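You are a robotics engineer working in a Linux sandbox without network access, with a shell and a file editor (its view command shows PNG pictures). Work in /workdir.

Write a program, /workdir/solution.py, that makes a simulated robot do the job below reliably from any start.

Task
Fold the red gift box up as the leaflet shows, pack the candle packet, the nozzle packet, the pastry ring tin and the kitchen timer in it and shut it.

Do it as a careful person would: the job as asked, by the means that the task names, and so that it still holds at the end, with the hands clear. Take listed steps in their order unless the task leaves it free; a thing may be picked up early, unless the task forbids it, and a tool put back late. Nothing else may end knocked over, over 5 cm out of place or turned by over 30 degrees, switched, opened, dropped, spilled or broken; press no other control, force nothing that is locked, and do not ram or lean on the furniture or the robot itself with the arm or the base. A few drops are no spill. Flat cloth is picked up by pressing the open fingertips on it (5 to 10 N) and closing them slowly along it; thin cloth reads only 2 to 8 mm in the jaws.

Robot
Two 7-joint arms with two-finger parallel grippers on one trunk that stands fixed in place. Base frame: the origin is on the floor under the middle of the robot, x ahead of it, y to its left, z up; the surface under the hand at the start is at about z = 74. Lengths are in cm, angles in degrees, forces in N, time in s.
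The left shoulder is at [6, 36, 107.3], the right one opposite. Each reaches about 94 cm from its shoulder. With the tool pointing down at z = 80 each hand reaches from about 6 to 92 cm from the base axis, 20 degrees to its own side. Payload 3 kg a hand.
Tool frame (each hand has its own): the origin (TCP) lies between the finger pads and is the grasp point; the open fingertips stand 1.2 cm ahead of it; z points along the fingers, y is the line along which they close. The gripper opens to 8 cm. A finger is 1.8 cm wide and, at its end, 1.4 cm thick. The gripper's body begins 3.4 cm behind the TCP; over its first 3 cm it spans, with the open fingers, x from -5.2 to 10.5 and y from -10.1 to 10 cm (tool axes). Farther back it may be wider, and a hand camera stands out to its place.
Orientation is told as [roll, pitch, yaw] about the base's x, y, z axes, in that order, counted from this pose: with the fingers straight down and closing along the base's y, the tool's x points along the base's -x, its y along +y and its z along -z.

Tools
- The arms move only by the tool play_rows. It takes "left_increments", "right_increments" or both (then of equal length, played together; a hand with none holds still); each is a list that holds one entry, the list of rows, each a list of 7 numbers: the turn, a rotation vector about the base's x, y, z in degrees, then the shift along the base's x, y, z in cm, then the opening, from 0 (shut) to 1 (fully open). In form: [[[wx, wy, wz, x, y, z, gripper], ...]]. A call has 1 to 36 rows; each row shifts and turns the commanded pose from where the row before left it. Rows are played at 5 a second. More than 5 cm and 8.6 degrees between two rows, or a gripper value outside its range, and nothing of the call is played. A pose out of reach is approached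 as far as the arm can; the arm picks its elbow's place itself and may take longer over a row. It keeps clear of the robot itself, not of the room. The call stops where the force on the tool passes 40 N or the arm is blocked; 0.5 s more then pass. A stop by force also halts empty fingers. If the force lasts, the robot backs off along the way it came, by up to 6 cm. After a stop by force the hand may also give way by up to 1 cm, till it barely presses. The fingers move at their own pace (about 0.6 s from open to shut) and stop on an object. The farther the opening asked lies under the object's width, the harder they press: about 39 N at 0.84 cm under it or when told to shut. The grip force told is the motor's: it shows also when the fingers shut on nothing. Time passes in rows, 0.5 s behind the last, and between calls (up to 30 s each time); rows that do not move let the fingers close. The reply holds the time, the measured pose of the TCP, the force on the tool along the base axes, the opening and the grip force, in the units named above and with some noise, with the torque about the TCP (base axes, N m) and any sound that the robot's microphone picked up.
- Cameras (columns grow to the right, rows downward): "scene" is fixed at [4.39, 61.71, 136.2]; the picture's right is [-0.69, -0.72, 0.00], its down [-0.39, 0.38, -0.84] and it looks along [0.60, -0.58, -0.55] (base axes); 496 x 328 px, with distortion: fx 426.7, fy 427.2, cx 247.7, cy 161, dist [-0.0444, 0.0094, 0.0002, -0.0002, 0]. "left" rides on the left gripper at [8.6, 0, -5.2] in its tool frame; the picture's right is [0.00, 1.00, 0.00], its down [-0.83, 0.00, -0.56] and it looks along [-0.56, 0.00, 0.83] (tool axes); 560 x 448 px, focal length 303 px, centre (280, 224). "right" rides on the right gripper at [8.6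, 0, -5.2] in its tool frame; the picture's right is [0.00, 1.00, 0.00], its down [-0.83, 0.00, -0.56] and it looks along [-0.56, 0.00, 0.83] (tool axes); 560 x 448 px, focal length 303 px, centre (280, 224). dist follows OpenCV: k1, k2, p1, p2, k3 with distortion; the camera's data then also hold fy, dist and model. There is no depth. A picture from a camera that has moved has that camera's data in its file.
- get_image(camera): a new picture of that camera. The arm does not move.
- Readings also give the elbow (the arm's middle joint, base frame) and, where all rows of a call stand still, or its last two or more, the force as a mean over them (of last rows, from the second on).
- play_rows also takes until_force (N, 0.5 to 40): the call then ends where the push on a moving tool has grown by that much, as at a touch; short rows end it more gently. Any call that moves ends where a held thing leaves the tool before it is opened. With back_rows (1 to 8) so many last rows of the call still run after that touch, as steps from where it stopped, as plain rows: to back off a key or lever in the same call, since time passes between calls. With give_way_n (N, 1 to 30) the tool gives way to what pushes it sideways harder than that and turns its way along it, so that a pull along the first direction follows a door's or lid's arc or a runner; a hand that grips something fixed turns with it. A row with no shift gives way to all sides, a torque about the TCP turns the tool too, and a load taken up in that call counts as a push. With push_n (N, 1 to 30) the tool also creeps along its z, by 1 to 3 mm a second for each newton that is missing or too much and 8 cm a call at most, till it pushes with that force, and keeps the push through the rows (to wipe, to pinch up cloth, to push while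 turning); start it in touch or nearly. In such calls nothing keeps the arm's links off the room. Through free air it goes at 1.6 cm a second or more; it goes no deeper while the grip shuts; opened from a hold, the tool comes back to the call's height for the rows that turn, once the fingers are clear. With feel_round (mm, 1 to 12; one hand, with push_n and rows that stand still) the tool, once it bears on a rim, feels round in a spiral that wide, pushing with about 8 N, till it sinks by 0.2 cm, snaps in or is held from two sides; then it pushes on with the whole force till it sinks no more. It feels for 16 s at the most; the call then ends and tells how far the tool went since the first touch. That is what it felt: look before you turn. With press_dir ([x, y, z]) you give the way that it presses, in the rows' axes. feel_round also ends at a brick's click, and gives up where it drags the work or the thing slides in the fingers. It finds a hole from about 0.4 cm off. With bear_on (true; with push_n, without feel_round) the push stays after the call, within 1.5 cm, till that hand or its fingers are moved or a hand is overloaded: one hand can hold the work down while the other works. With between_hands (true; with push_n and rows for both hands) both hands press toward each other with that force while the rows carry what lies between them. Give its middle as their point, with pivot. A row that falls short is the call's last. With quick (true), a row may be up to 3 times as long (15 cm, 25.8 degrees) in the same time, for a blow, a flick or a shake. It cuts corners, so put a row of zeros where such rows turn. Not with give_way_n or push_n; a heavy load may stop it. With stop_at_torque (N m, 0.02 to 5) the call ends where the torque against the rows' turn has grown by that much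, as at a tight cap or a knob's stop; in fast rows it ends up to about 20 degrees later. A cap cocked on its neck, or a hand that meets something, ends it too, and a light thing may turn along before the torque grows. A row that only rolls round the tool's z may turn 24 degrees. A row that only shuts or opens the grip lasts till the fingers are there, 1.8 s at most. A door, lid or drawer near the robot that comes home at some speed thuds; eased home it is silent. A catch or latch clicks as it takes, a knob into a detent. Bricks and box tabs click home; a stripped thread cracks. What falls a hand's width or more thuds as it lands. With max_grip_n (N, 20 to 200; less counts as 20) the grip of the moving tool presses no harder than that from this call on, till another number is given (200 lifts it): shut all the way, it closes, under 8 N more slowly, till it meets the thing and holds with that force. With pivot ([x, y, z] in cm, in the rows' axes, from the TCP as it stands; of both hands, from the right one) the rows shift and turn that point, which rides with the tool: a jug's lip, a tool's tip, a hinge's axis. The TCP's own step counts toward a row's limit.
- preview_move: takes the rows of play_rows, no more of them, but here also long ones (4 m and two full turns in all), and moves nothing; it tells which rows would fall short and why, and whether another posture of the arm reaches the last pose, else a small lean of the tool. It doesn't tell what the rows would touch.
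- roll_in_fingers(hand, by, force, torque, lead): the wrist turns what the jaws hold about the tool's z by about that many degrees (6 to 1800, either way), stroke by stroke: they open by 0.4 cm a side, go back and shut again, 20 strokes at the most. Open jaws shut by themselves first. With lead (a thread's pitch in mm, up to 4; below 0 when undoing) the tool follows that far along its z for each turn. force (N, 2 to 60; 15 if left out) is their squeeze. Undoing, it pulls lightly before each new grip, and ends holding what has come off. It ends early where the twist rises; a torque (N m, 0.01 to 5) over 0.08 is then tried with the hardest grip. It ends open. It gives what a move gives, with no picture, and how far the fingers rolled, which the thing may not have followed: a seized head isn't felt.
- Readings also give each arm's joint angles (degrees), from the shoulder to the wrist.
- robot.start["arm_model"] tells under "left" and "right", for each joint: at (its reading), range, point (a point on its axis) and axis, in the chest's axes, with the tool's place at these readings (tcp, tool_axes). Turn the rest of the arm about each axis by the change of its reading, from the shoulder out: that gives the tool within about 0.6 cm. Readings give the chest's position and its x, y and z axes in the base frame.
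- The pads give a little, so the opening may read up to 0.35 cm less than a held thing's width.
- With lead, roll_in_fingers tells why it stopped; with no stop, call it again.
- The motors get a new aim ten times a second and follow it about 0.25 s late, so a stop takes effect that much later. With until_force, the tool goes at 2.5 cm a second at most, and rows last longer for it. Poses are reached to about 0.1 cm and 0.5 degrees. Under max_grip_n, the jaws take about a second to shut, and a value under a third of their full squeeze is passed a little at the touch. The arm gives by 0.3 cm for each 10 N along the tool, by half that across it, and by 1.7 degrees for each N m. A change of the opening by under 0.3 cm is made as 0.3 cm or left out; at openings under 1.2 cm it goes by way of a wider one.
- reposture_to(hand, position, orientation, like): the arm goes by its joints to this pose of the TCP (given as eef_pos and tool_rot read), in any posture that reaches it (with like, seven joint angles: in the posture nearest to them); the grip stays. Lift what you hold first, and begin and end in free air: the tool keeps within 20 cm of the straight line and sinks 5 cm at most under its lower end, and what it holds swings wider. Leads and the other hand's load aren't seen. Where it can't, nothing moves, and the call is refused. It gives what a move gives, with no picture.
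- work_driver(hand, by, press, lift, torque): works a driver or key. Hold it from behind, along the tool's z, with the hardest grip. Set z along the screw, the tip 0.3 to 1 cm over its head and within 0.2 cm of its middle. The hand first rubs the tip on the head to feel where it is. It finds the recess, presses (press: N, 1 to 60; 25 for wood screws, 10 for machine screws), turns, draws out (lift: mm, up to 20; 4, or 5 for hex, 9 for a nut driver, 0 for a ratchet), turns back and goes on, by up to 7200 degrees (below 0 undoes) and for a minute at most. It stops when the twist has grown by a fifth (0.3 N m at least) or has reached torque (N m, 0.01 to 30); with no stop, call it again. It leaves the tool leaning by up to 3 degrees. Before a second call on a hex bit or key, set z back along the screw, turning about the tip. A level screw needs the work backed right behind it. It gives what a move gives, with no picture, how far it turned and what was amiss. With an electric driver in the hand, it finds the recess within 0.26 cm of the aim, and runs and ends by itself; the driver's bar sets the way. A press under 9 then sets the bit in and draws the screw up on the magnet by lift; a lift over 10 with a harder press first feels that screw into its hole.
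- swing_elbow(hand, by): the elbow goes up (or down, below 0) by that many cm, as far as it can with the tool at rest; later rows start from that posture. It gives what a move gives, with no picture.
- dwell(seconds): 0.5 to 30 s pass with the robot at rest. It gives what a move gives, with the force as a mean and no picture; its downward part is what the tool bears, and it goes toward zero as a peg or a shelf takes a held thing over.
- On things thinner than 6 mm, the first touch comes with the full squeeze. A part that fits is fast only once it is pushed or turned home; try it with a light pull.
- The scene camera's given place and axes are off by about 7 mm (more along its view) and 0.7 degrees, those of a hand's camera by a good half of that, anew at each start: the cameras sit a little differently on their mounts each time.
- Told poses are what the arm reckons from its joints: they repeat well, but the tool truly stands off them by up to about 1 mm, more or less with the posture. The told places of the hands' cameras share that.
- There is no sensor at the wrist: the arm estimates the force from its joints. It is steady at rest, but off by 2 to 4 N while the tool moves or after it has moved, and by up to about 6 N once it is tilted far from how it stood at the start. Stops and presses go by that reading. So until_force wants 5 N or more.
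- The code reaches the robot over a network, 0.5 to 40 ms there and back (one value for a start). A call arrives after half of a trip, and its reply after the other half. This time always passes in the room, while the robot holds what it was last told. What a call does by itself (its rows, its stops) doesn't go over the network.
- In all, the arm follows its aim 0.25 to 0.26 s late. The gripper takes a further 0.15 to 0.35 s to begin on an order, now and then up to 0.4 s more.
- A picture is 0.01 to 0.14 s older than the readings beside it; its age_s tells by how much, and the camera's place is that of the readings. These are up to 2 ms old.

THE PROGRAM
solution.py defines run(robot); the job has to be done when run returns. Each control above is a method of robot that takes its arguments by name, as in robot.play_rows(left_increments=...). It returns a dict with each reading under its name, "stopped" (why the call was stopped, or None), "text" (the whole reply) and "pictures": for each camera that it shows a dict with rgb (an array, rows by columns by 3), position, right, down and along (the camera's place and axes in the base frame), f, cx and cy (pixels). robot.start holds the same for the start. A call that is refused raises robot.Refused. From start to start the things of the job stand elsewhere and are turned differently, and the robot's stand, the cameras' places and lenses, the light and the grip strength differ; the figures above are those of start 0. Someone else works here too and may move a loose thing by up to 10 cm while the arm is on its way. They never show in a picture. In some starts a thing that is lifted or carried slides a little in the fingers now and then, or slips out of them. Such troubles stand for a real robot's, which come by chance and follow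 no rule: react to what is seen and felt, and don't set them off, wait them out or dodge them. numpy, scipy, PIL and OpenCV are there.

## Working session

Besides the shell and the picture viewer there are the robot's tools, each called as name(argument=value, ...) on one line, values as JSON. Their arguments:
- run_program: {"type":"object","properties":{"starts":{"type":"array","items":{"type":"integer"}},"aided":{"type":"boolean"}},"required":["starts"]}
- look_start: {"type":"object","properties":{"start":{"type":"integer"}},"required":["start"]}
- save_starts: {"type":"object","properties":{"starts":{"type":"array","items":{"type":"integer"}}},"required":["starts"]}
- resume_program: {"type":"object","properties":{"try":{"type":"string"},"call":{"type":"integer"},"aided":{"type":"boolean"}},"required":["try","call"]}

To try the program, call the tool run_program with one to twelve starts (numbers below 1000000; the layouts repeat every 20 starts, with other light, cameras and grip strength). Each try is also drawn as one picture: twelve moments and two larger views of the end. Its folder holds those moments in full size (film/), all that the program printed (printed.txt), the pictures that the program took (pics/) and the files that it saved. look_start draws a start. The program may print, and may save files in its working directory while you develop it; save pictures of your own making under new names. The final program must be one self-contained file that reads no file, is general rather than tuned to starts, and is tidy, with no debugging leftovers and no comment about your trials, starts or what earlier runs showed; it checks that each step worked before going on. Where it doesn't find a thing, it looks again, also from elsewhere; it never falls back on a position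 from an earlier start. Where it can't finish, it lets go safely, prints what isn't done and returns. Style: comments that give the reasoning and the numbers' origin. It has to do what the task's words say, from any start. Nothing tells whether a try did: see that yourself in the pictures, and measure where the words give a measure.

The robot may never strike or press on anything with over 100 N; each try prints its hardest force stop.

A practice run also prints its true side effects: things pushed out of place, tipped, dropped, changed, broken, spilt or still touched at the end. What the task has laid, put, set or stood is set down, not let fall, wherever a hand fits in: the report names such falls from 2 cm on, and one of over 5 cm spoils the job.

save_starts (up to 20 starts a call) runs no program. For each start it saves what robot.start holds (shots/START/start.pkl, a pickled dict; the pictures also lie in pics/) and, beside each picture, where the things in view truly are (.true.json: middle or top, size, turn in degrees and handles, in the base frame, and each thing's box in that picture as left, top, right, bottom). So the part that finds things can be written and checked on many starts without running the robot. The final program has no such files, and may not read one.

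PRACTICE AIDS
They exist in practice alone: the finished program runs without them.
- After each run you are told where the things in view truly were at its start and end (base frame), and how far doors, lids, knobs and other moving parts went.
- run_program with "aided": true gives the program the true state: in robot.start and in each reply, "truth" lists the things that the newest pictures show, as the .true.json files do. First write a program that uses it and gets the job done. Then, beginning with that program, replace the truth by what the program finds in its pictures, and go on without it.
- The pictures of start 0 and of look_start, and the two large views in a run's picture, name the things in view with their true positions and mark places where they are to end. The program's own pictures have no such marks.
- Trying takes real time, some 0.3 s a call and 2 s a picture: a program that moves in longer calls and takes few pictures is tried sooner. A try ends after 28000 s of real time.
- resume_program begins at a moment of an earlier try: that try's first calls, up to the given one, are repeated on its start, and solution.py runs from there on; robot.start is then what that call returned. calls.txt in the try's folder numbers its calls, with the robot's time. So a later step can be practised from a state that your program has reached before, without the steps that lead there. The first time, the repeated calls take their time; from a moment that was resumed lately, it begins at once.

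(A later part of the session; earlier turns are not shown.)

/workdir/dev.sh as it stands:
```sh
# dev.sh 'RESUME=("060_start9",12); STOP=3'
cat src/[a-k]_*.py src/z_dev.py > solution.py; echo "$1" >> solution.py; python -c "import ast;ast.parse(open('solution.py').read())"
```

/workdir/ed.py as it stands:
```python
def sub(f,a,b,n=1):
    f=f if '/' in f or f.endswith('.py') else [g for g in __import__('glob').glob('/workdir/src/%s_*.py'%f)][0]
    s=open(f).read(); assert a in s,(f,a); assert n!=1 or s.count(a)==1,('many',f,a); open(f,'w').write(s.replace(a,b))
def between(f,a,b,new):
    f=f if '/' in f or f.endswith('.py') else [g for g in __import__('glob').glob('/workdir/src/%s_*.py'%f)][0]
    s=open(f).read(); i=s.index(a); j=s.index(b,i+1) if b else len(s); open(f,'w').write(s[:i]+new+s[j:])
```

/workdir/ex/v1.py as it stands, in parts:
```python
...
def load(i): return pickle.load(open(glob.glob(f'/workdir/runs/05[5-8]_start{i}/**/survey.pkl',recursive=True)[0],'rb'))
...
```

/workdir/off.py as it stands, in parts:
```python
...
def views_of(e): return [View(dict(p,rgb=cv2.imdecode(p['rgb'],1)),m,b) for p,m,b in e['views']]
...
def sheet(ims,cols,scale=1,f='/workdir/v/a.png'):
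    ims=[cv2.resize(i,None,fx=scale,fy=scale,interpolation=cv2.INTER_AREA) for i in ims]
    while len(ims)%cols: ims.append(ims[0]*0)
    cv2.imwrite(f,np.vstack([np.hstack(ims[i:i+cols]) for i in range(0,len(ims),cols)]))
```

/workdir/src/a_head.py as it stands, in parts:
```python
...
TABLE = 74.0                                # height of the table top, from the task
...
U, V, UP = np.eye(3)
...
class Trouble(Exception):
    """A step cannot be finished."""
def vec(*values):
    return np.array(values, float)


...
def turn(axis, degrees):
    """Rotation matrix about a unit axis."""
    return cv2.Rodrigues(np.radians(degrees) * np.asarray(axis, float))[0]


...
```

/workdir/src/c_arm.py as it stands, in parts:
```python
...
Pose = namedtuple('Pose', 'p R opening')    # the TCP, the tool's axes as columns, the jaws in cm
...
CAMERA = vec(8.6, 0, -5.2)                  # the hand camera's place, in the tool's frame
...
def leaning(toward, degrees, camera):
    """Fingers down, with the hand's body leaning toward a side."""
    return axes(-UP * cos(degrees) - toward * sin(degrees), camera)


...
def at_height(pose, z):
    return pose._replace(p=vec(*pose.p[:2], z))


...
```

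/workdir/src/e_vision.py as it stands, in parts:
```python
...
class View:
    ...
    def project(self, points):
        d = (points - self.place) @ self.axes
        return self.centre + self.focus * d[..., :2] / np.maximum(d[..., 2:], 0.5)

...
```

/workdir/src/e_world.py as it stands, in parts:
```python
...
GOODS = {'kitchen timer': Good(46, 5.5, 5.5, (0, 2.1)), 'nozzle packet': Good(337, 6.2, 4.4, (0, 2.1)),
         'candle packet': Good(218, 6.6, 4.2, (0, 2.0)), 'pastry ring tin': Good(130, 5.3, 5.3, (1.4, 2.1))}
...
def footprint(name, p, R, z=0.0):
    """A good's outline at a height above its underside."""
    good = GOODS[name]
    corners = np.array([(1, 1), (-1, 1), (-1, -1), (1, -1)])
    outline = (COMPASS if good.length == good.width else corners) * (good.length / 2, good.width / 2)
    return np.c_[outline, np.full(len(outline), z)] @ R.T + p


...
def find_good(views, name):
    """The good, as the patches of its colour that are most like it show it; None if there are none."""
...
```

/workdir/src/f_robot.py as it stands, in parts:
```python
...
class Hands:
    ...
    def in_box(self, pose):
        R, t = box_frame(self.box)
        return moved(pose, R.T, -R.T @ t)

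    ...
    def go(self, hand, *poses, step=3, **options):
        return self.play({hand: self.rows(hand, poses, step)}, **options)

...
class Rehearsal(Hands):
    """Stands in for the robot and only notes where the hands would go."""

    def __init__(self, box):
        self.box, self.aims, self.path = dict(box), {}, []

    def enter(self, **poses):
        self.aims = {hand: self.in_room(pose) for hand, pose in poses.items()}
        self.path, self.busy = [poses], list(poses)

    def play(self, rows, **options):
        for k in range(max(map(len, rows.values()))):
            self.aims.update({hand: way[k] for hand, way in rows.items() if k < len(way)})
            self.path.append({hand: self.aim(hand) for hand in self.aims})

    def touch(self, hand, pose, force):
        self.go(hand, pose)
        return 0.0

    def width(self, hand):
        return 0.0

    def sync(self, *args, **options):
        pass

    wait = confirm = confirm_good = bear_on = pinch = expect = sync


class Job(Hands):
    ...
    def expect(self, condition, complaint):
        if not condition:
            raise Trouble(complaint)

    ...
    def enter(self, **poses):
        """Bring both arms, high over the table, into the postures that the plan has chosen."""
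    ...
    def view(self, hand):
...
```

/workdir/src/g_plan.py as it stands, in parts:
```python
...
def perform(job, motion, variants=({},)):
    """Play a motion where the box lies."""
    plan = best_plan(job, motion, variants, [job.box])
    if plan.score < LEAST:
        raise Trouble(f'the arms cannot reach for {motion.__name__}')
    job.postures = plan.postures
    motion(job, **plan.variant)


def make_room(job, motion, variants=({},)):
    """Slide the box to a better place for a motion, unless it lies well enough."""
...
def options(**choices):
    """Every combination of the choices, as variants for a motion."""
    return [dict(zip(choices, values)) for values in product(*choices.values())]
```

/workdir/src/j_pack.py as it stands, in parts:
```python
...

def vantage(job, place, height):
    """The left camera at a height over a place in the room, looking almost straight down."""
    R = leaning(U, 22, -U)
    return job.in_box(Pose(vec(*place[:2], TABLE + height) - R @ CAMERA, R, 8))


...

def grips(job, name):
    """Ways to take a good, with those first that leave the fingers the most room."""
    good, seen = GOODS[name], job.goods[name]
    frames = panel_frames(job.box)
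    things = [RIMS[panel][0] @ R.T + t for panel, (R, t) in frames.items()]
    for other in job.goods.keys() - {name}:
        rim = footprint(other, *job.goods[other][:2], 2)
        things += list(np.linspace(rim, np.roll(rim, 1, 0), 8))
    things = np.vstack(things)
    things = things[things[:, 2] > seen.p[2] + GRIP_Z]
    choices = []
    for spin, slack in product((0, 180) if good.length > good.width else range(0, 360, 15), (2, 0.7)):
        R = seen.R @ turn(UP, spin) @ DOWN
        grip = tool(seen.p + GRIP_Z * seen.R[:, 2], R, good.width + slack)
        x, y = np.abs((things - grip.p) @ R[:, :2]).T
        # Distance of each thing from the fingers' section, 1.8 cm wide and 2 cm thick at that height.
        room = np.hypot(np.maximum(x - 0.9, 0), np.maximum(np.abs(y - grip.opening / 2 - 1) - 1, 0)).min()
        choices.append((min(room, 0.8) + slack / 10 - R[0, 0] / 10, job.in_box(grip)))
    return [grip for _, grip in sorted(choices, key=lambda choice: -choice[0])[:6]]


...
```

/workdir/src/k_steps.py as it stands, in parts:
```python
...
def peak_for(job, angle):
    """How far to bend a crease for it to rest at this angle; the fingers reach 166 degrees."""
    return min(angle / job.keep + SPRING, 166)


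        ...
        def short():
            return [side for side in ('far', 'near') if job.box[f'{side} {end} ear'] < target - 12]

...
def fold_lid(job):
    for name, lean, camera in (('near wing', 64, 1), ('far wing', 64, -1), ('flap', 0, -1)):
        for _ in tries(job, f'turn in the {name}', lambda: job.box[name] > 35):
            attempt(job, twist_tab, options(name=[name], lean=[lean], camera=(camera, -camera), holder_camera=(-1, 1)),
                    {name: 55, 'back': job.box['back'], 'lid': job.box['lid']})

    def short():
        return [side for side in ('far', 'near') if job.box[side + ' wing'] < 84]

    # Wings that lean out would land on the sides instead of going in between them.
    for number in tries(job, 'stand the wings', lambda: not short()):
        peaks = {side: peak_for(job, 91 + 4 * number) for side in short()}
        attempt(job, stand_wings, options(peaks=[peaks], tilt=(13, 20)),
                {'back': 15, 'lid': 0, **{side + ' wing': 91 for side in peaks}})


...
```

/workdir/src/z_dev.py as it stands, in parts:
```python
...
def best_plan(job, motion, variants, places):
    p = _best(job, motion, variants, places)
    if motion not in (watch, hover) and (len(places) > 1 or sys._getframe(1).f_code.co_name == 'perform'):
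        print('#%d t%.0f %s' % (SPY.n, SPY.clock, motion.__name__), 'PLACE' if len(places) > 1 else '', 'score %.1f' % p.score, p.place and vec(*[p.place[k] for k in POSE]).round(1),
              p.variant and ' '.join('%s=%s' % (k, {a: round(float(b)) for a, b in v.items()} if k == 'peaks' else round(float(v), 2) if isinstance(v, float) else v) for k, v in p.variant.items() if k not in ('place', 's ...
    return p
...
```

resume_program(try="061_start9", call=49, aided=true)

```text
start 9: the program ran to its end; ended at 860 s after 467 calls; force stops 0; side effects: none; picture: runs/062_start9/film.png
truly, at the start (base frame, cm): red gift box middle [51.3, -20.3, 74.1], turned 175.0 degrees; candle packet middle [52.9, 28.6, 75.4], turned -85.0 degrees; red gift box inside top [51.3, -20.5, 74.3], turned 175.0 degrees; nozzle packet middle [46.8, 14.3, 75.4], turned -80.0 degrees; pastry ring tin middle [45.2, 27.7, 75.4], turned -173.0 degrees; kitchen timer middle [54.5, 15.2, 75.4], turned -173.0 degrees; white goods tray middle [50.0, 21.2, 74.6], turned -173.0 degrees; red gift box right side middle [41.2, -19.4, 74.1], turned to -0.0 degrees (shut 90.0, open 0.0); red gift box back wall middle [50.4, -30.9, 74.1], turned to -0.0 degrees (shut 90.0, open 0.0); red gift box left side middle [61.4, -21.2, 74.1], turned to -0.0 degrees (shut 90.0, open 0.0); red gift box front wall middle [52.2, -9.7, 74.1], turned to -0.0 degrees (shut 90.0, open 0.0); red gift box right back ear middle [40.3, -30.0, 74.1], turned to 0.0 degrees (shut 90.0, open 0.0); red gift box wall top middle [52.5, -6.9, 74.1], turned to -0.0 degrees (shut 90.0, open 0.0); red gift box right front ear middle [42.2, -8.7, 74.1], turned to -0.0 degrees (shut 90.0, open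 0.0); red gift box left back ear middle [60.5, -31.7, 74.1], turned to 0.0 degrees (shut 90.0, open 0.0); red gift box left front ear middle [62.3, -10.5, 74.1], turned to -0.0 degrees (shut 90.0, open 0.0)
truly, at the end (base frame, cm): red gift box middle [49.1, -22.1, 74.1], turned 180.0 degrees; candle packet middle [52.9, 28.6, 75.4], turned -85.0 degrees; red gift box inside top [49.1, -22.3, 74.3], turned 180.0 degrees; nozzle packet middle [52.3, -20.6, 75.3], turned -1.0 degrees; pastry ring tin middle [45.2, 27.7, 75.4], turned -173.0 degrees; kitchen timer middle [45.6, -18.9, 75.4], turned -171.0 degrees; red gift box wall top middle [49.2, -14.2, 79.1], turned to 84.7 degrees (shut 90.0, open 0.0); red gift box left side middle [56.8, -22.1, 76.6], turned to 89.0 degrees (shut 90.0, open 0.0); red gift box inner wall middle [49.2, -14.6, 76.7], turned to 94.4 degrees (shut 90.0, open 0.0); red gift box front wall middle [49.2, -13.9, 76.6], turned to 89.4 degrees (shut 90.0, open 0.0); red gift box left back ear middle [54.0, -30.4, 76.6], turned to 80.2 degrees (shut 90.0, open 0.0); red gift box right side middle [41.5, -22.0, 76.6], turned to 89.8 degrees (shut 90.0, open 0.0); red gift box right back ear middle [44.1, -30.1, 76.6], turned to 84.6 degrees (shut 90.0, open 0.0); red gift box back wall middle [49.0, -32.7, 74.7], turned to 12.3 degrees (shut 90.0, open 0.0); red gift box left lid wing middle [55.9, -42.5, 78.8], turned to 98.8 degrees (shut 90.0, open 0.0); red gift box lid middle [49.0, -42.5, 76.9], turned to 0.3 degrees (shut 90.0, open 0.0)
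truly, parts that move: red gift box right side turns from 90 (shut) to 0 (open) degrees: -0 at the start, -0 to 145.8 on the way, 89.8 at the end; red gift box back wall turns from 90 (shut) to 0 (open) degrees: -0 at the start, -0.1 to 86.6 on the way, 12.3 at the end; red gift box left side turns from 90 (shut) to 0 (open) degrees: -0 at the start, -0 to 147.7 on the way, 89 at the end; red gift box front wall turns from 90 (shut) to 0 (open) degrees: -0 at the start, -0 to 91.5 on the way, 89.4 at the end; red gift box right back ear turns from 90 (shut) to 0 (open) degrees: 0 at the start, -21.6 to 146.1 on the way, 84.6 at the end; red gift box wall top turns from 90 (shut) to 0 (open) degrees: -0 at the start, -0.1 to 98.3 on the way, 84.7 at the end; red gift box right front ear turns from 90 (shut) to 0 (open) degrees: -0 at the start, -7.3 to 137.2 on the way, 89.6 at the end; red gift box left back ear turns from 90 (shut) to 0 (open) degrees: 0 at the start, -27.1 to 138.5 on the way, 80.2 at the end
0.26] fr=88.3/89.4 to=83.2/88.1 in=95.0/91.1 NS=88.9/89.1 FS=89.1/75.3 NFE=89.6/89.6 FFE=89.7/89.6 FBE=84.0/80.0
== #260 fold up the back wall
#260 t423 roll_tray  score 4.0 [ 51.6 -21.   -7.3] lean=20 camera=-1 hand=right
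  #285 inspect q0.95 err [ 0.02 -0.18 -0.35] to=83.3/86.6 ba=33.4/34.7 li=2.8/1.1
== #285 fold the wings and the flap
#285 t472 twist_tab PLACE score 4.0 [ 52. -22.   0.] name=near wing lean=64 camera=1 holder_camera=-1
#285 t472 slide_box  score 4.0 [ 51.6 -21.3  -7.3] lean=0 camera=1 hand=right
  #307 inspect q0.95 err [ 0.04 -0.13 -0.09] to=83.3/86.6
#307 t514 twist_tab  score 4.0 [ 52.  -21.9  -0.1] name=near wing lean=64 camera=1 holder_camera=-1
  #336 inspect q0.96 err [ 0.08 -0.07 -0.17] ba=36.2/34.6 li=-0.3/0.4 NW=51.4/52.2
#336 t559 twist_tab  score 4.0 [ 52.  -22.1  -0.2] name=far wing lean=64 camera=-1 holder_camera=-1
  #365 inspect q0.95 err [ 0.01 -0.1  -0.12] ba=34.3/34.6 li=2.4/1.0 FW=50.6/51.9
#365 t608 twist_tab PLACE score 2.6 [ 52. -22.   0.] name=flap lean=0 camera=-1 holder_camera=-1
#365 t608 twist_tab  score 2.6 [ 51.9 -22.2  -0.1] name=flap lean=0 camera=-1 holder_camera=-1
  #394 inspect q0.96 err [ 0.04 -0.06 -0.1 ] ba=33.8/34.3 li=3.2/2.0 fl=51.4/52.3
#394 t665 stand_wings PLACE score 4.0 [ 49. -22.   0.] peaks={'far': 166, 'near': 166} tilt=13
#394 t665 slide_box  score 4.0 [ 51.9 -22.3  -0.1] lean=0 camera=1 hand=left
  #411 inspect q0.95 err [ 0.1  -0.02 -0.13] 
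#411 t691 stand_wings  score 4.0 [ 49.  -22.   -0.1] peaks={'far': 166, 'near': 166} tilt=13
  #445 inspect q0.95 err [ 0.   -0.07 -0.17] ba=10.8/12.1 li=2.2/0.3 FBE=84.1/80.2 NW=98.3/98.1 FW=98.6/98.8
== #445 pack the goods
  #457 locate kitche miss 0.05 err [ 0.05  0.   -0.  ] yaw -0 tilt 0/0 at [ 5.34 37.49  0.35]
#457 t773 carry  score 4.0 [ 49.1 -22.3  -0.2] name=kitchen timer camera=-1
  #465 confirm kitche miss 0.18 err [ 0.09  0.02 -0.  ] yaw -0 tilt 0/0 at [ 5.38 37.5   0.35]
  #480 locate kitche miss 0.05 err [ 0.04  0.04 -0.  ] yaw -0 tilt 0/0 at [-3.66  1.2   0.35]
#480 t810 push_forward  score 4.0 [ 49.1 -22.3  -0.2] name=kitchen timer camera=-1
  #493 locate kitche miss 0.06 err [-0.02  0.03 -0.  ] yaw -0 tilt 0/0 at [-3.54  3.38  0.35]
  #500 locate nozzle miss 0.14 err [ 0.01 -0.06 -0.  ] yaw 0 tilt 0/0 at [-2.4  36.5   0.35]
#500 t832 carry  score 4.0 [ 49.1 -22.3  -0.2] name=nozzle packet camera=-1
  #505 confirm nozzle miss 0.11 err [ 0.08 -0.08 -0.  ] yaw -0 tilt 0/0 at [-2.33 36.48  0.35]
FAILED the arms cannot reach for hover
```

```bash
cd /workdir && cat runs/062_start9/printed.txt && tail -30 runs/062_start9/calls.txt && ls runs/062_start9
```

```text
== #49 fold up the sides
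#49 t0 stand_side  score 4.0 [ 51.5 -20.4  -5.5] peak=131.0 side=near lean=22 worker=left
  #71 inspect q1.00 err [-0.01 -0.01  0.27] NS=73.6/73.3 NFE=-0.1/0.0 NBE=-0.8/0.0
#71 t100 stand_side  score 4.0 [ 51.6 -20.4  -5.7] peak=153.73 side=near lean=22 worker=left
  #93 inspect q0.99 err [-0.03 -0.02  0.01] NS=85.5/85.4 NFE=-7.3/-7.3 NBE=-7.9/-7.4
#93 t134 lift_side  score 4.0 [ 51.7 -20.5  -6. ] bite=0.7 side=far lean=22 worker=right
  #123 inspect q0.99 err [-0.09 -0.01  0.15] FS=28.9/29.3
#123 t184 stand_side  score 3.5 [ 51.6 -20.6  -6.9] peak=156.31 side=far lean=14 worker=right
  #146 inspect q0.97 err [-0.03 -0.04  0.05] FS=85.2/85.4 FFE=-10.5/-10.1 FBE=-10.7/-10.3
== #146 fold in the ears
#146 t221 fold_ears  score 4.0 [ 51.6 -20.6  -7. ] worker=right peaks={'far': 151, 'near': 151} lean=20 tilt=0
  #171 inspect q0.99 err [-0.06 -0.07  0.04] NS=85.9/85.7 FS=80.7/80.8 NBE=82.4/85.0 FBE=82.4/80.5
       FBE 84.0
       NBE 87.0
#171 t270 fold_ears  score 4.0 [ 51.5 -20.7  -7. ] worker=left peaks={'far': 142, 'near': 142} lean=20 tilt=0
  #196 inspect q0.99 err [-0.06 -0.09 -0.2 ] NS=86.1/85.9 FS=79.1/79.1 NFE=77.2/79.7 FFE=76.0/75.7 FBE=84.0/80.5
       FFE 74.0
       NFE 79.0
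== #196 fold and lock the front wall
#196 t317 lift_front  score 4.0 [ 51.5 -20.6  -7.2] bite=0.7 lean=20 camera=-1
  #227 inspect q0.99 err [-0.07 -0.04 -0.32] fr=22.2/19.7 to=8.5/15.9 in=3.7/1.4 FBE=84.0/80.4
#227 t371 close_front  score 4.0 [ 51.5 -20.7  -7.3] lean=20 camera=-1
   #229 posture off by 12 [ -4.  -1.  35. 133.  28.  43.   3.] [7.8, -0.7, 22.5, 132.9, 28.0, 42.9, 3.5]
   #250 heard: click, click
  #260 inspect q1.00 err [-0.01 -0.05 -0.26] fr=88.3/89.4 to=83.2/88.1 in=95.0/91.1 NS=88.9/89.1 FS=89.1/75.3 NFE=89.6/89.6 FFE=89.7/89.6 FBE=84.0/80.0
== #260 fold up the back wall
#260 t423 roll_tray  score 4.0 [ 51.6 -21.   -7.3] lean=20 camera=-1 hand=right
  #285 inspect q0.95 err [ 0.02 -0.18 -0.35] to=83.3/86.6 ba=33.4/34.7 li=2.8/1.1
== #285 fold the wings and the flap
#285 t472 twist_tab PLACE score 4.0 [ 52. -22.   0.] name=near wing lean=64 camera=1 holder_camera=-1
#285 t472 slide_box  score 4.0 [ 51.6 -21.3  -7.3] lean=0 camera=1 hand=right
  #307 inspect q0.95 err [ 0.04 -0.13 -0.09] to=83.3/86.6
#307 t514 twist_tab  score 4.0 [ 52.  -21.9  -0.1] name=near wing lean=64 camera=1 holder_camera=-1
  #336 inspect q0.96 err [ 0.08 -0.07 -0.17] ba=36.2/34.6 li=-0.3/0.4 NW=51.4/52.2
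#336 t559 twist_tab  score 4.0 [ 52.  -22.1  -0.2] name=far wing lean=64 camera=-1 holder_camera=-1
  #365 inspect q0.95 err [ 0.01 -0.1  -0.12] ba=34.3/34.6 li=2.4/1.0 FW=50.6/51.9
#365 t608 twist_tab PLACE score 2.6 [ 52. -22.   0.] name=flap lean=0 camera=-1 holder_camera=-1
#365 t608 twist_tab  score 2.6 [ 51.9 -22.2  -0.1] name=flap lean=0 camera=-1 holder_camera=-1
  #394 inspect q0.96 err [ 0.04 -0.06 -0.1 ] ba=33.8/34.3 li=3.2/2.0 fl=51.4/52.3
#394 t665 stand_wings PLACE score 4.0 [ 49. -22.   0.] peaks={'far': 166, 'near': 166} tilt=13
#394 t665 slide_box  score 4.0 [ 51.9 -22.3  -0.1] lean=0 camera=1 hand=left
  #411 inspect q0.95 err [ 0.1  -0.02 -0.13] 
#411 t691 stand_wings  score 4.0 [ 49.  -22.   -0.1] peaks={'far': 166, 'near': 166} tilt=13
  #445 inspect q0.95 err [ 0.   -0.07 -0.17] ba=10.8/12.1 li=2.2/0.3 FBE=84.1/80.2 NW=98.3/98.1 FW=98.6/98.8
== #445 pack the goods
  #457 locate kitche miss 0.05 err [ 0.05  0.   -0.  ] yaw -0 tilt 0/0 at [ 5.34 37.49  0.35]
#457 t773 carry  score 4.0 [ 49.1 -22.3  -0.2] name=kitchen timer camera=-1
  #465 confirm kitche miss 0.18 err [ 0.09  0.02 -0.  ] yaw -0 tilt 0/0 at [ 5.38 37.5   0.35]
  #480 locate kitche miss 0.05 err [ 0.04  0.04 -0.  ] yaw -0 tilt 0/0 at [-3.66  1.2   0.35]
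#480 t810 push_forward  score 4.0 [ 49.1 -22.3  -0.2] name=kitchen timer camera=-1
  #493 locate kitche miss 0.06 err [-0.02  0.03 -0.  ] yaw -0 tilt 0/0 at [-3.54  3.38  0.35]
  #500 locate nozzle miss 0.14 err [ 0.01 -0.06 -0.  ] yaw 0 tilt 0/0 at [-2.4  36.5   0.35]
#500 t832 carry  score 4.0 [ 49.1 -22.3  -0.2] name=nozzle packet camera=-1
  #505 confirm nozzle miss 0.11 err [ 0.08 -0.08 -0.  ] yaw -0 tilt 0/0 at [-2.33 36.48  0.35]
FAILED the arms cannot reach for hover
487 822.9 s reposture_to
488 824.1 s play_rows
489 824.9 s play_rows
490 825.6 s play_rows
491 825.6 s get_image
492 826.8 s play_rows
493 826.8 s get_image
494 829.0 s reposture_to
495 829.7 s play_rows
496 830.4 s play_rows
497 831.1 s play_rows
498 831.1 s get_image
499 832.3 s play_rows
500 832.3 s get_image
501 834.0 s reposture_to
502 835.5 s reposture_to
503 836.7 s play_rows
504 838.2 s play_rows
505 838.2 s get_image
506 839.2 s play_rows
507 841.5 s play_rows
508 843.6 s play_rows
509 844.6 s dwell
510 849.9 s play_rows
511 853.6 s play_rows
512 855.1 s play_rows
513 856.6 s play_rows
514 858.3 s play_rows
515 859.0 s play_rows
516 860.2 s play_rows
calls.txt
film
film.png
goods.pkl
looks.pkl
pics
printed.txt
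room.pkl
solution.py
state123.pkl
state146.pkl
state171.pkl
state196.pkl
state227.pkl
state260.pkl
state285.pkl
state336.pkl
state365.pkl
state394.pkl
state445.pkl
state49.pkl
state493.pkl
state71.pkl
state93.pkl
```

View /workdir/runs/062_start9/film.png

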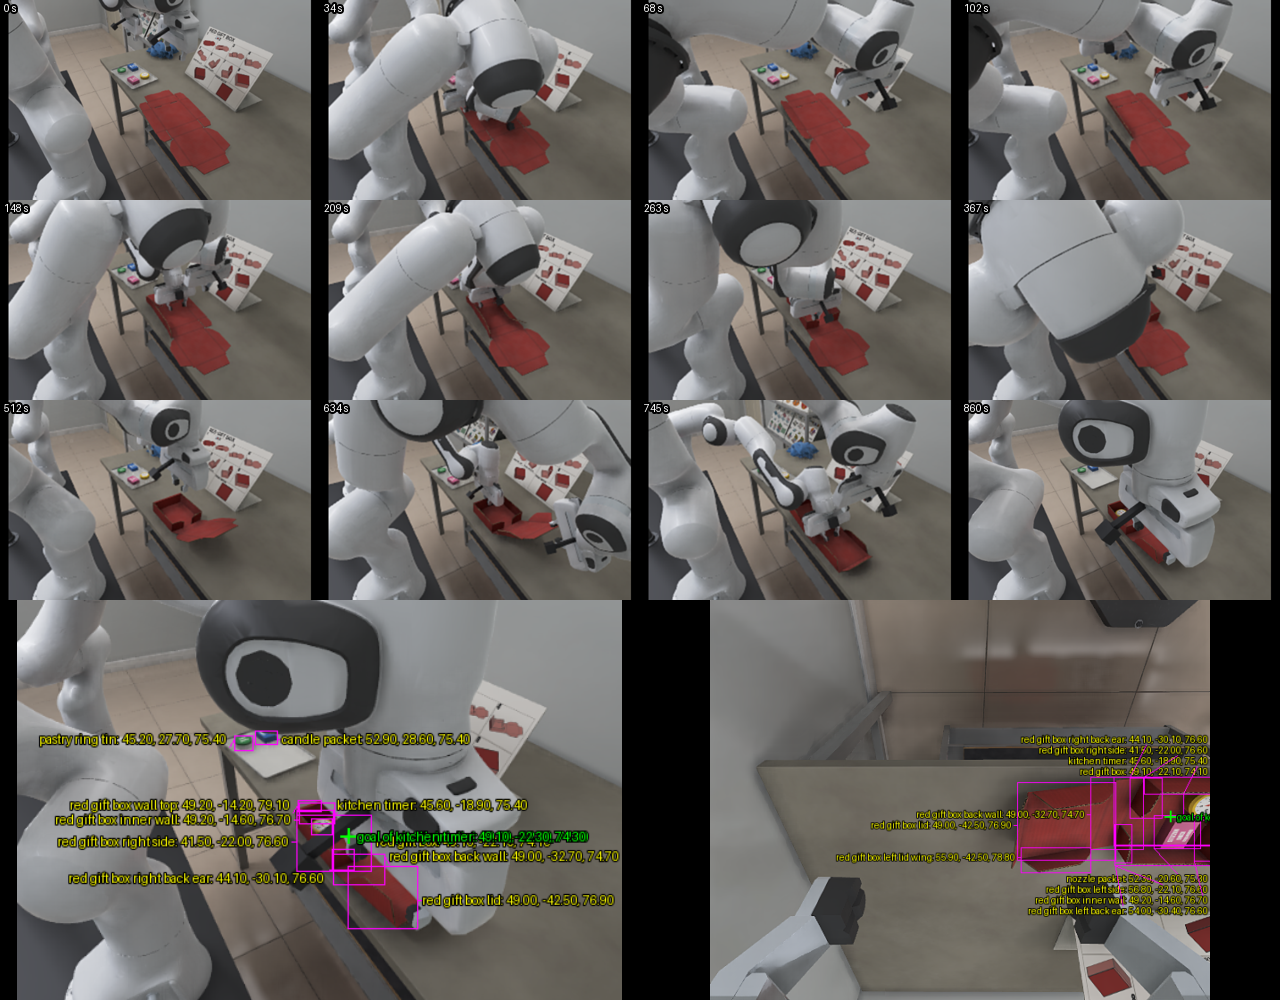

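```bash
cd /workdir && python - <<'E'
from ed import *
between('j','def vantage(','def grips(','''def peer(job, spots, height, camera):
    """Pictures from a height over places in the room; the left camera looks almost straight down."""
    R = leaning(-camera, 22, camera)
    poses = [job.in_box(Pose(vec(*spot[:2], TABLE + height) - R @ CAMERA, R, 8)) for spot in spots]
    job.enter(left=at_height(poses[0], max(20, poses[0].p[2])))
    views = []
    for pose in poses:
        job.go('left', pose)
        views.append(job.view('left'))
    return views


def locate(job, name):
    """Measure a good from near by; where it is not at its last place, look over the table first."""
    middle = vec(job.box['x'], job.box['y'], TABLE)
    last = job.goods[name].p if name in job.goods else middle + 38 * V
    sides = (-U, -V, V, U)
    for spot in (None, last, middle, middle + 25 * V, middle + 45 * V - 10 * U, middle + 25 * V + 15 * U):
        with suppress(Trouble):
            if spot is not None:
                views = perform(job, peer, options(spots=[[spot - back * U] for back in (4, 14)], height=[42],
                                                   camera=sides))
                job.goods.update({other: seen for other in GOODS for seen in [find_good(views, other)] if seen})
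                job.expect(find_good(views, name), f'the {name} is not there')
                last = job.goods[name].p
            views = perform(job, peer, options(spots=[[last - 3.5 * V, last + 3.5 * V]], height=[26], camera=sides))
            seen = find_good(views, name)
            if seen and seen.miss < 0.45 and np.linalg.norm((seen.p - last)[:2]) < 5:
                job.goods[name] = seen
                return seen
    raise Trouble(f'the {name} is not to be found')


''')
sub('g',"""    motion(job, **plan.variant)


def make_room""","""    return motion(job, **plan.variant)


def make_room""")
sub('f',"wait = confirm = confirm_good = bear_on = pinch = expect = sync","wait = view = confirm = confirm_good = bear_on = pinch = expect = sync")
sub('z',"(watch, hover)","(watch, peer)")
sub('k',"""        peaks = {side: peak_for(job, 91 + 4 * number) for side in short()}""","""        # They are soft, so the arm gives less than at a side and the same aim bends them 8 % more.
        peaks = {side: peak_for(job, (91 + 4 * number) / 1.08) for side in short()}""")
E
cp runs/061_start9/room.pkl /tmp/room9.pkl; ls -la runs/062_start9/room.pkl; sh dev.sh 'RESUME=("062_start9",493); SKIP=("kitchen timer",)'
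```

```text
-rw-r--r-- 1 agent agent 1223896 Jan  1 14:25 runs/062_start9/room.pkl
```

resume_program(try="062_start9", call=493, aided=true)

```text
start 9: the program ran to its end; ended at 1268 s after 307 calls; force stops 5, the hardest at 51 N; side effects: none; picture: runs/063_start9/film.png
truly, at the start (base frame, cm): red gift box middle [51.3, -20.3, 74.1], turned 175.0 degrees; candle packet middle [52.9, 28.6, 75.4], turned -85.0 degrees; red gift box inside top [51.3, -20.5, 74.3], turned 175.0 degrees; nozzle packet middle [46.8, 14.3, 75.4], turned -80.0 degrees; pastry ring tin middle [45.2, 27.7, 75.4], turned -173.0 degrees; kitchen timer middle [54.5, 15.2, 75.4], turned -173.0 degrees; white goods tray middle [50.0, 21.2, 74.6], turned -173.0 degrees; red gift box right side middle [41.2, -19.4, 74.1], turned to -0.0 degrees (shut 90.0, open 0.0); red gift box back wall middle [50.4, -30.9, 74.1], turned to -0.0 degrees (shut 90.0, open 0.0); red gift box left side middle [61.4, -21.2, 74.1], turned to -0.0 degrees (shut 90.0, open 0.0); red gift box front wall middle [52.2, -9.7, 74.1], turned to -0.0 degrees (shut 90.0, open 0.0); red gift box right back ear middle [40.3, -30.0, 74.1], turned to 0.0 degrees (shut 90.0, open 0.0); red gift box wall top middle [52.5, -6.9, 74.1], turned to -0.0 degrees (shut 90.0, open 0.0); red gift box right front ear middle [42.2, -8.7, 74.1], turned to -0.0 degrees (shut 90.0, open 0.0); red gift box left back ear middle [60.5, -31.7, 74.1], turned to 0.0 degrees (shut 90.0, open 0.0); red gift box left front ear middle [62.3, -10.5, 74.1], turned to -0.0 degrees (shut 90.0, open 0.0)
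truly, at the end (base frame, cm): red gift box middle [48.8, -53.4, 74.1], turned 176.0 degrees; candle packet middle [45.0, -53.4, 75.3], turned -10.0 degrees; red gift box inside top [48.8, -53.6, 74.3], turned 176.0 degrees; nozzle packet middle [51.9, -48.6, 75.3], turned -4.0 degrees; pastry ring tin middle [53.2, -53.5, 75.3], turned -169.0 degrees; kitchen timer middle [45.4, -48.6, 75.3], turned -177.0 degrees; red gift box lid flap middle [48.2, -61.8, 91.8], turned to 57.6 degrees (shut 90.0, open 0.0); red gift box right lid wing middle [41.2, -62.5, 83.5], turned to 98.1 degrees (shut 90.0, open 0.0); red gift box lid middle [47.9, -64.9, 83.5], turned to 78.0 degrees (shut 90.0, open 0.0); red gift box right side middle [41.1, -52.8, 76.6], turned to 88.8 degrees (shut 90.0, open 0.0); red gift box wall top middle [49.3, -45.6, 79.1], turned to 84.0 degrees (shut 90.0, open 0.0); red gift box right back ear middle [43.2, -60.2, 76.7], turned to 103.7 degrees (shut 90.0, open 0.0); red gift box left lid wing middle [55.0, -63.5, 83.5], turned to 98.8 degrees (shut 90.0, open 0.0); red gift box inner wall middle [49.3, -46.0, 76.7], turned to 95.1 degrees (shut 90.0, open 0.0); red gift box front wall middle [49.4, -45.2, 76.6], turned to 89.4 degrees (shut 90.0, open 0.0); red gift box left back ear middle [53.3, -60.9, 76.7], turned to 103.6 degrees (shut 90.0, open 0.0)
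truly, parts that move: red gift box right side turns from 90 (shut) to 0 (open) degrees: -0 at the start, -0 to 145.8 on the way, 88.8 at the end; red gift box back wall turns from 90 (shut) to 0 (open) degrees: -0 at the start, -0.1 to 86.6 on the way, 21.4 at the end; red gift box left side turns from 90 (shut) to 0 (open) degrees: -0 at the start, -0 to 147.7 on the way, 88.7 at the end; red gift box front wall turns from 90 (shut) to 0 (open) degrees: -0 at the start, -0 to 91.5 on the way, 89.4 at the end; red gift box right back ear turns from 90 (shut) to 0 (open) degrees: 0 at the start, -21.6 to 172 on the way, 103.7 at the end; red gift box wall top turns from 90 (shut) to 0 (open) degrees: -0 at the start, -0.1 to 98.3 on the way, 84 at the end; red gift box right front ear turns from 90 (shut) to 0 (open) degrees: -0 at the start, -7.3 to 137.2 on the way, 89.9 at the end; red gift box left back ear turns from 90 (shut) to 0 (open) degrees: 0 at the start, -27.1 to 171.9 on the way, 103.6 at the end
 after the stop); the commanded pose is now the measured one
  #659 inspect q0.93 err [ 0.02 -0.09  0.14] ba=20.0/17.6 li=54.2/56.0 fl=58.9/57.5 FBE=84.1/80.5
#659 t1052 shut_lid  score 4.0 [ 49.2 -17.6   0.1] {}
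   #678 stopped in row 10 (right hand): the force on the tool passed its limit at 44 N (the readings are from after the stop); the commanded pose is now the measured on
shut_lid broken off: stopped in row 10 (right hand): the force on the tool passed its limit at 44 N (the readings are from after the stop); the commanded pose is now the measured one
  #689 inspect q0.85 err [0.03 0.05 0.17] ba=24.7/31.9 li=74.3/77.3 fl=59.3/57.6 NBE=87.2/103.1 FBE=84.1/102.9
#689 t1099 shut_lid  score 4.0 [ 49.2 -21.3   0.2] {}
   #708 stopped in row 3 (right hand): the force on the tool passed its limit at 44 N (the readings are from after the stop); the commanded pose is now the measured one
shut_lid broken off: stopped in row 3 (right hand): the force on the tool passed its limit at 44 N (the readings are from after the stop); the commanded pose is now the measured one
  #719 inspect q0.95 err [0.04 0.06 0.23] ba=26.8/21.2 li=73.3/77.8 fl=103.6/57.6 NBE=87.2/103.6 FBE=84.1/139.8
#719 t1143 shut_lid  score 4.0 [ 49.5 -35.3   0.2] {}
   #738 stopped in row 5 (right hand): the force on the tool passed its limit at 44 N (the readings are from after the stop); the commanded pose is now the measured one
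shut_lid broken off: stopped in row 5 (right hand): the force on the tool passed its limit at 44 N (the readings are from after the stop); the commanded pose is now the measured one
  #749 inspect q0.95 err [-0.01  0.02 -0.39] ba=26.0/21.4 li=74.2/78.0 fl=105.2/57.6 NBE=87.2/103.7 FBE=84.1/139.5
#749 t1188 shut_lid PLACE score 4.0 [ 49. -38.   0.] {}
#749 t1188 slide_box  score 4.0 [ 50.  -49.5   0.6] lean=0 camera=1 hand=right
  #770 inspect q0.76 err [ 0.06 -0.01  0.52] ba=26.0/21.4 fl=105.3/57.6 NBE=87.2/103.7 FBE=84.2/103.6
#770 t1224 shut_lid  score 4.0 [ 49.6 -39.2  -4.5] {}
   #789 stopped in row 4 (right hand): the force on the tool passed its limit at 43 N (the readings are from after the stop); the commanded pose is now the measured one
shut_lid broken off: stopped in row 4 (right hand): the force on the tool passed its limit at 43 N (the readings are from after the stop); the commanded pose is now the measured one
  #800 inspect q0.96 err [ 0.01 -0.   -0.35] ba=27.5/21.4 li=72.7/78.0 fl=107.3/57.6 NBE=87.2/103.7 FBE=84.2/139.3
FAILED could not shut the lid
```

```bash
cd /workdir && head -48 runs/063_start9/printed.txt | cut -c1-220; ls runs/063_start9; sed -n '625,662p' runs/063_start9/calls.txt | tr '\n' ';'
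```

```text
== #493 pack the goods
  #499 locate nozzle miss 0.13 err [ 0.02 -0.07 -0.  ] yaw 0 tilt 0/0 at [-2.39 36.49  0.35]
#499 t832 carry  score 4.0 [ 49.1 -22.3  -0.2] name=nozzle packet camera=-1
  #504 confirm nozzle miss 0.10 err [ 0.06 -0.1  -0.  ] yaw 0 tilt 0/0 at [-2.35 36.46  0.35]
  #520 locate nozzle miss 0.04 err [0.03 0.1  0.1 ] yaw -0 tilt 0/0 at [3.23 1.78 0.35]
#520 t864 push_forward  score 4.0 [ 49.1 -22.3  -0.2] name=nozzle packet camera=-1
  #538 locate nozzle miss 0.44 err [-0.33 -0.29  0.1 ] yaw -2 tilt 0/0 at [2.86 3.79 0.35]
  #546 locate candle miss 0.10 err [ 0.08 -0.01 -0.  ] yaw -0 tilt 0/0 at [ 3.73 50.87  0.35]
#546 t899 carry  score 4.0 [ 49.1 -22.3  -0.2] name=candle packet camera=-1
  #551 confirm candle miss 0.08 err [ 0.05 -0.1  -0.  ] yaw 0 tilt 0/0 at [ 3.7  50.78  0.35]
  #567 locate candle miss 0.17 err [ 0.07 -0.04  0.1 ] yaw 0 tilt 0/0 at [-3.12 -3.58  0.35]
  #575 locate pastry miss 0.08 err [-0.   -0.07 -0.  ] yaw -0 tilt 0/0 at [-4.05 49.89  0.35]
  #585 locate pastry miss 0.06 err [-0.01 -0.06 -0.  ] yaw -0 tilt 0/0 at [-4.06 49.9   0.35]
#585 t947 carry  score 4.0 [ 49.1 -22.3  -0.2] name=pastry ring tin camera=-1
  #589 confirm pastry miss 0.06 err [ 0.04 -0.   -0.  ] yaw -0 tilt 0/0 at [-4.01 49.95  0.35]
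  #606 locate pastry miss 0.77 err [-0.59 -0.01  0.1 ] yaw 0 tilt 0/0 at [ 3.12 -3.03  0.35]
  #621 locate pastry miss 0.10 err [-0.03  0.01  0.1 ] yaw -0 tilt 0/0 at [ 3.68 -3.01  0.35]
  #629 inspect q0.97 err [0.01 0.03 0.29] NBE=87.2/77.3 FBE=84.1/73.8
== #629 shut the box
#629 t1003 shut_lid  score 4.0 [ 49.1 -22.3   0.3] {}
   #648 stopped in row 13 (right hand): the force on the tool passed its limit at 51 N (the readings are from after the stop); the commanded pose is now the measured on
shut_lid broken off: stopped in row 13 (right hand): the force on the tool passed its limit at 51 N (the readings are from after the stop); the commanded pose is now the measured one
  #659 inspect q0.93 err [ 0.02 -0.09  0.14] ba=20.0/17.6 li=54.2/56.0 fl=58.9/57.5 FBE=84.1/80.5
#659 t1052 shut_lid  score 4.0 [ 49.2 -17.6   0.1] {}
   #678 stopped in row 10 (right hand): the force on the tool passed its limit at 44 N (the readings are from after the stop); the commanded pose is now the measured on
shut_lid broken off: stopped in row 10 (right hand): the force on the tool passed its limit at 44 N (the readings are from after the stop); the commanded pose is now the measured one
  #689 inspect q0.85 err [0.03 0.05 0.17] ba=24.7/31.9 li=74.3/77.3 fl=59.3/57.6 NBE=87.2/103.1 FBE=84.1/102.9
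#689 t1099 shut_lid  score 4.0 [ 49.2 -21.3   0.2] {}
   #708 stopped in row 3 (right hand): the force on the tool passed its limit at 44 N (the readings are from after the stop); the commanded pose is now the measured one
shut_lid broken off: stopped in row 3 (right hand): the force on the tool passed its limit at 44 N (the readings are from after the stop); the commanded pose is now the measured one
  #719 inspect q0.95 err [0.04 0.06 0.23] ba=26.8/21.2 li=73.3/77.8 fl=103.6/57.6 NBE=87.2/103.6 FBE=84.1/139.8
#719 t1143 shut_lid  score 4.0 [ 49.5 -35.3   0.2] {}
   #738 stopped in row 5 (right hand): the force on the tool passed its limit at 44 N (the readings are from after the stop); the commanded pose is now the measured one
shut_lid broken off: stopped in row 5 (right hand): the force on the tool passed its limit at 44 N (the readings are from after the stop); the commanded pose is now the measured one
  #749 inspect q0.95 err [-0.01  0.02 -0.39] ba=26.0/21.4 li=74.2/78.0 fl=105.2/57.6 NBE=87.2/103.7 FBE=84.1/139.5
#749 t1188 shut_lid PLACE score 4.0 [ 49. -38.   0.] {}
#749 t1188 slide_box  score 4.0 [ 50.  -49.5   0.6] lean=0 camera=1 hand=right
  #770 inspect q0.76 err [ 0.06 -0.01  0.52] ba=26.0/21.4 fl=105.3/57.6 NBE=87.2/103.7 FBE=84.2/103.6
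#770 t1224 shut_lid  score 4.0 [ 49.6 -39.2  -4.5] {}
   #789 stopped in row 4 (right hand): the force on the tool passed its limit at 43 N (the readings are from after the stop); the commanded pose is now the measured one
shut_lid broken off: stopped in row 4 (right hand): the force on the tool passed its limit at 43 N (the readings are from after the stop); the commanded pose is now the measured one
  #800 inspect q0.96 err [ 0.01 -0.   -0.35] ba=27.5/21.4 li=72.7/78.0 fl=107.3/57.6 NBE=87.2/103.7 FBE=84.2/139.3
FAILED could not shut the lid
calls.txt
film
film.png
goods.pkl
looks.pkl
pics
printed.txt
room.pkl
solution.py
state493.pkl
state538.pkl
state567.pkl
state629.pkl
state659.pkl
state689.pkl
state719.pkl
state749.pkl
625 1000.3 s reposture_to;626 1002.3 s reposture_to;627 1003.0 s play_rows;628 1003.0 s get_image;629 1003.1 s get_image;630 1004.9 s reposture_to;631 1006.6 s reposture_to;632 1008.5 s reposture_to;633 1009.8 s play_rows;634 1011.6 s play_rows;635 1011.6 s get_image;636 1011.6 s get_image;637 1013.2 s play_rows;638 1015.0 s play_rows;639 1016.0 s dwell;640 1017.9 s play_rows;641 1024.2 s play_rows;642 1026.7 s play_rows;643 1028.4 s play_rows;644 1029.7 s play_rows;645 1031.5 s play_rows;646 1034.9 s play_rows;647 1037.0 s play_rows;648 1040.0 s play_rows;649 1041.5 s play_rows;650 1042.2 s play_rows;651 1043.7 s play_rows;652 1045.0 s play_rows;653 1045.7 s play_rows;654 1047.2 s play_rows;655 1048.8 s reposture_to;656 1050.4 s reposture_to;657 1051.7 s play_rows;658 1051.7 s get_image;659 1051.7 s get_image;660 1053.7 s reposture_to;661 1055.5 s reposture_to;662 1056.8 s play_rows;
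```

View /workdir/runs/063_start9/film.png

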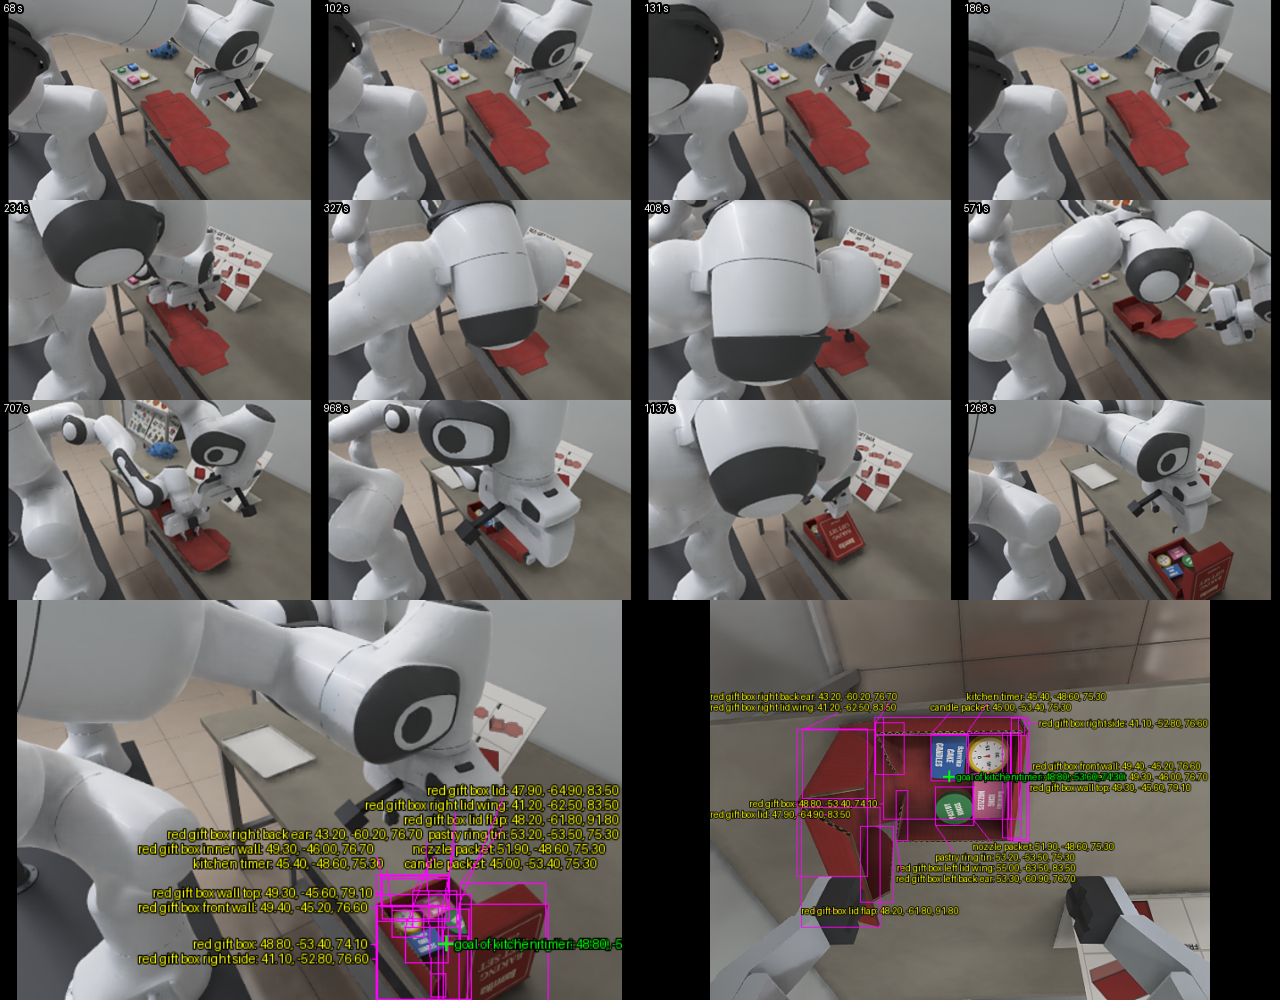

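```bash
cd /workdir && cat off.py | head -60; ls runs/063_start9/pics | grep png | tr '\n' ' '; cat mont.py
```

```text
"""offline work on the pictures that a dev run saved"""
import sys,glob,pickle,time
exec(''.join(open(f).read() for f in sorted(glob.glob('/workdir/src/[a-k]_*.py'))))
np.set_printoptions(precision=2,suppress=True,linewidth=200)
def looks(run): return pickle.load(open(glob.glob('/workdir/runs/%s*/looks.pkl'%run)[0],'rb'))
def views_of(e): return [View(dict(p,rgb=cv2.imdecode(p['rgb'],1)),m,b) for p,m,b in e['views']]
def draw(v,box,col=(0,255,0),gain=1.3):
    im=np.clip(v.rgb*gain,0,255).astype(np.uint8)[:,:,::-1].copy(); im[v.hidden]=im[v.hidden]*.7+[60,0,0]
    if box:
        F=panel_frames(box)
        for n,p in PANELS.items(): cv2.polylines(im,[np.round(v.project(v.face(F[n],p[3]))*8).astype(np.int32)],True,col,1,cv2.LINE_AA,3)
    return im
def truth_of(e): return dict(e['fit'],**e['truth'])
def sheet(ims,cols,scale=1,f='/workdir/v/a.png'):
    ims=[cv2.resize(i,None,fx=scale,fy=scale,interpolation=cv2.INTER_AREA) for i in ims]
    while len(ims)%cols: ims.append(ims[0]*0)
    cv2.imwrite(f,np.vstack([np.hstack(ims[i:i+cols]) for i in range(0,len(ims),cols)]))
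551_left.png 555_left.png 557_left.png 562_left.png 576_left.png 578_left.png 595_left.png 597_left.png 603_left.png 605_left.png 610_left.png 625_left.png 627_left.png 633_left.png 635_left.png 639_left.png 643_left.png 645_left.png 649_left.png 665_left.png 667_left.png 671_left.png 676_left.png 680_left.png 682_left.png 689_left.png 690_right.png 696_left.png 697_right.png 720_left.png 721_right.png 726_left.png 727_right.png 751_left.png 752_right.png 757_left.png 758_right.png 782_left.png 783_right.png 788_left.png 789_right.png 812_left.png 813_right.png 821_right.png 834_left.png 835_right.png 840_left.png 841_right.png 865_left.png 866_right.png import sys,cv2,numpy as np,glob,os
# usage: mont.py out cols scale files...
out,cols,sc=sys.argv[1],int(sys.argv[2]),float(sys.argv[3]); fs=sys.argv[4:]
ims=[]
for f in fs:
    im=cv2.imread(f); 
    if im.shape[:2]!=(448,560):
        k=min(448/im.shape[0],560/im.shape[1]); im=cv2.resize(im,None,fx=k,fy=k); c=np.zeros((448,560,3),np.uint8); c[:im.shape[0],:im.shape[1]]=im[:448,:560]; im=c
    im=cv2.resize(im,None,fx=sc,fy=sc,interpolation=cv2.INTER_AREA if sc<1 else cv2.INTER_CUBIC)
    cv2.putText(im,os.path.basename(f)[:-4],(4,16),0,.55,(0,255,255),2); ims.append(im)
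while len(ims)%cols: ims.append(np.zeros_like(ims[0]))
cv2.imwrite(out,np.vstack([np.hstack(ims[i:i+cols]) for i in range(0,len(ims),cols)]))
```

```bash
cd /workdir && cat > /tmp/g.py <<'E'
import sys; sys.path.insert(0,'/workdir')
exec(open('/workdir/off.py').read())
G=pickle.load(open('/workdir/runs/063_start9/goods.pkl','rb'))
ims=[]
for e in G:
    if e['n'] in (538,567,606) and len(e['views'])>1:
        for v in views_of(e):
            im=np.clip(v.rgb*1.3,0,255).astype(np.uint8)[:,:,::-1].copy()
            T=e['truth']; p=vec(*T['centre'])-1.05*UP; R=turn(UP,T['yaw'])
            for z in GOODS[e['name']].coloured: cv2.polylines(im,[np.round(v.project(footprint(e['name'],p,R,z))*8).astype(np.int32)],True,(0,255,0),1,cv2.LINE_AA,3)
            ims.append(im)
sheet(ims,3,0.8)
E
python /tmp/g.py
```

```text
(no output)
```

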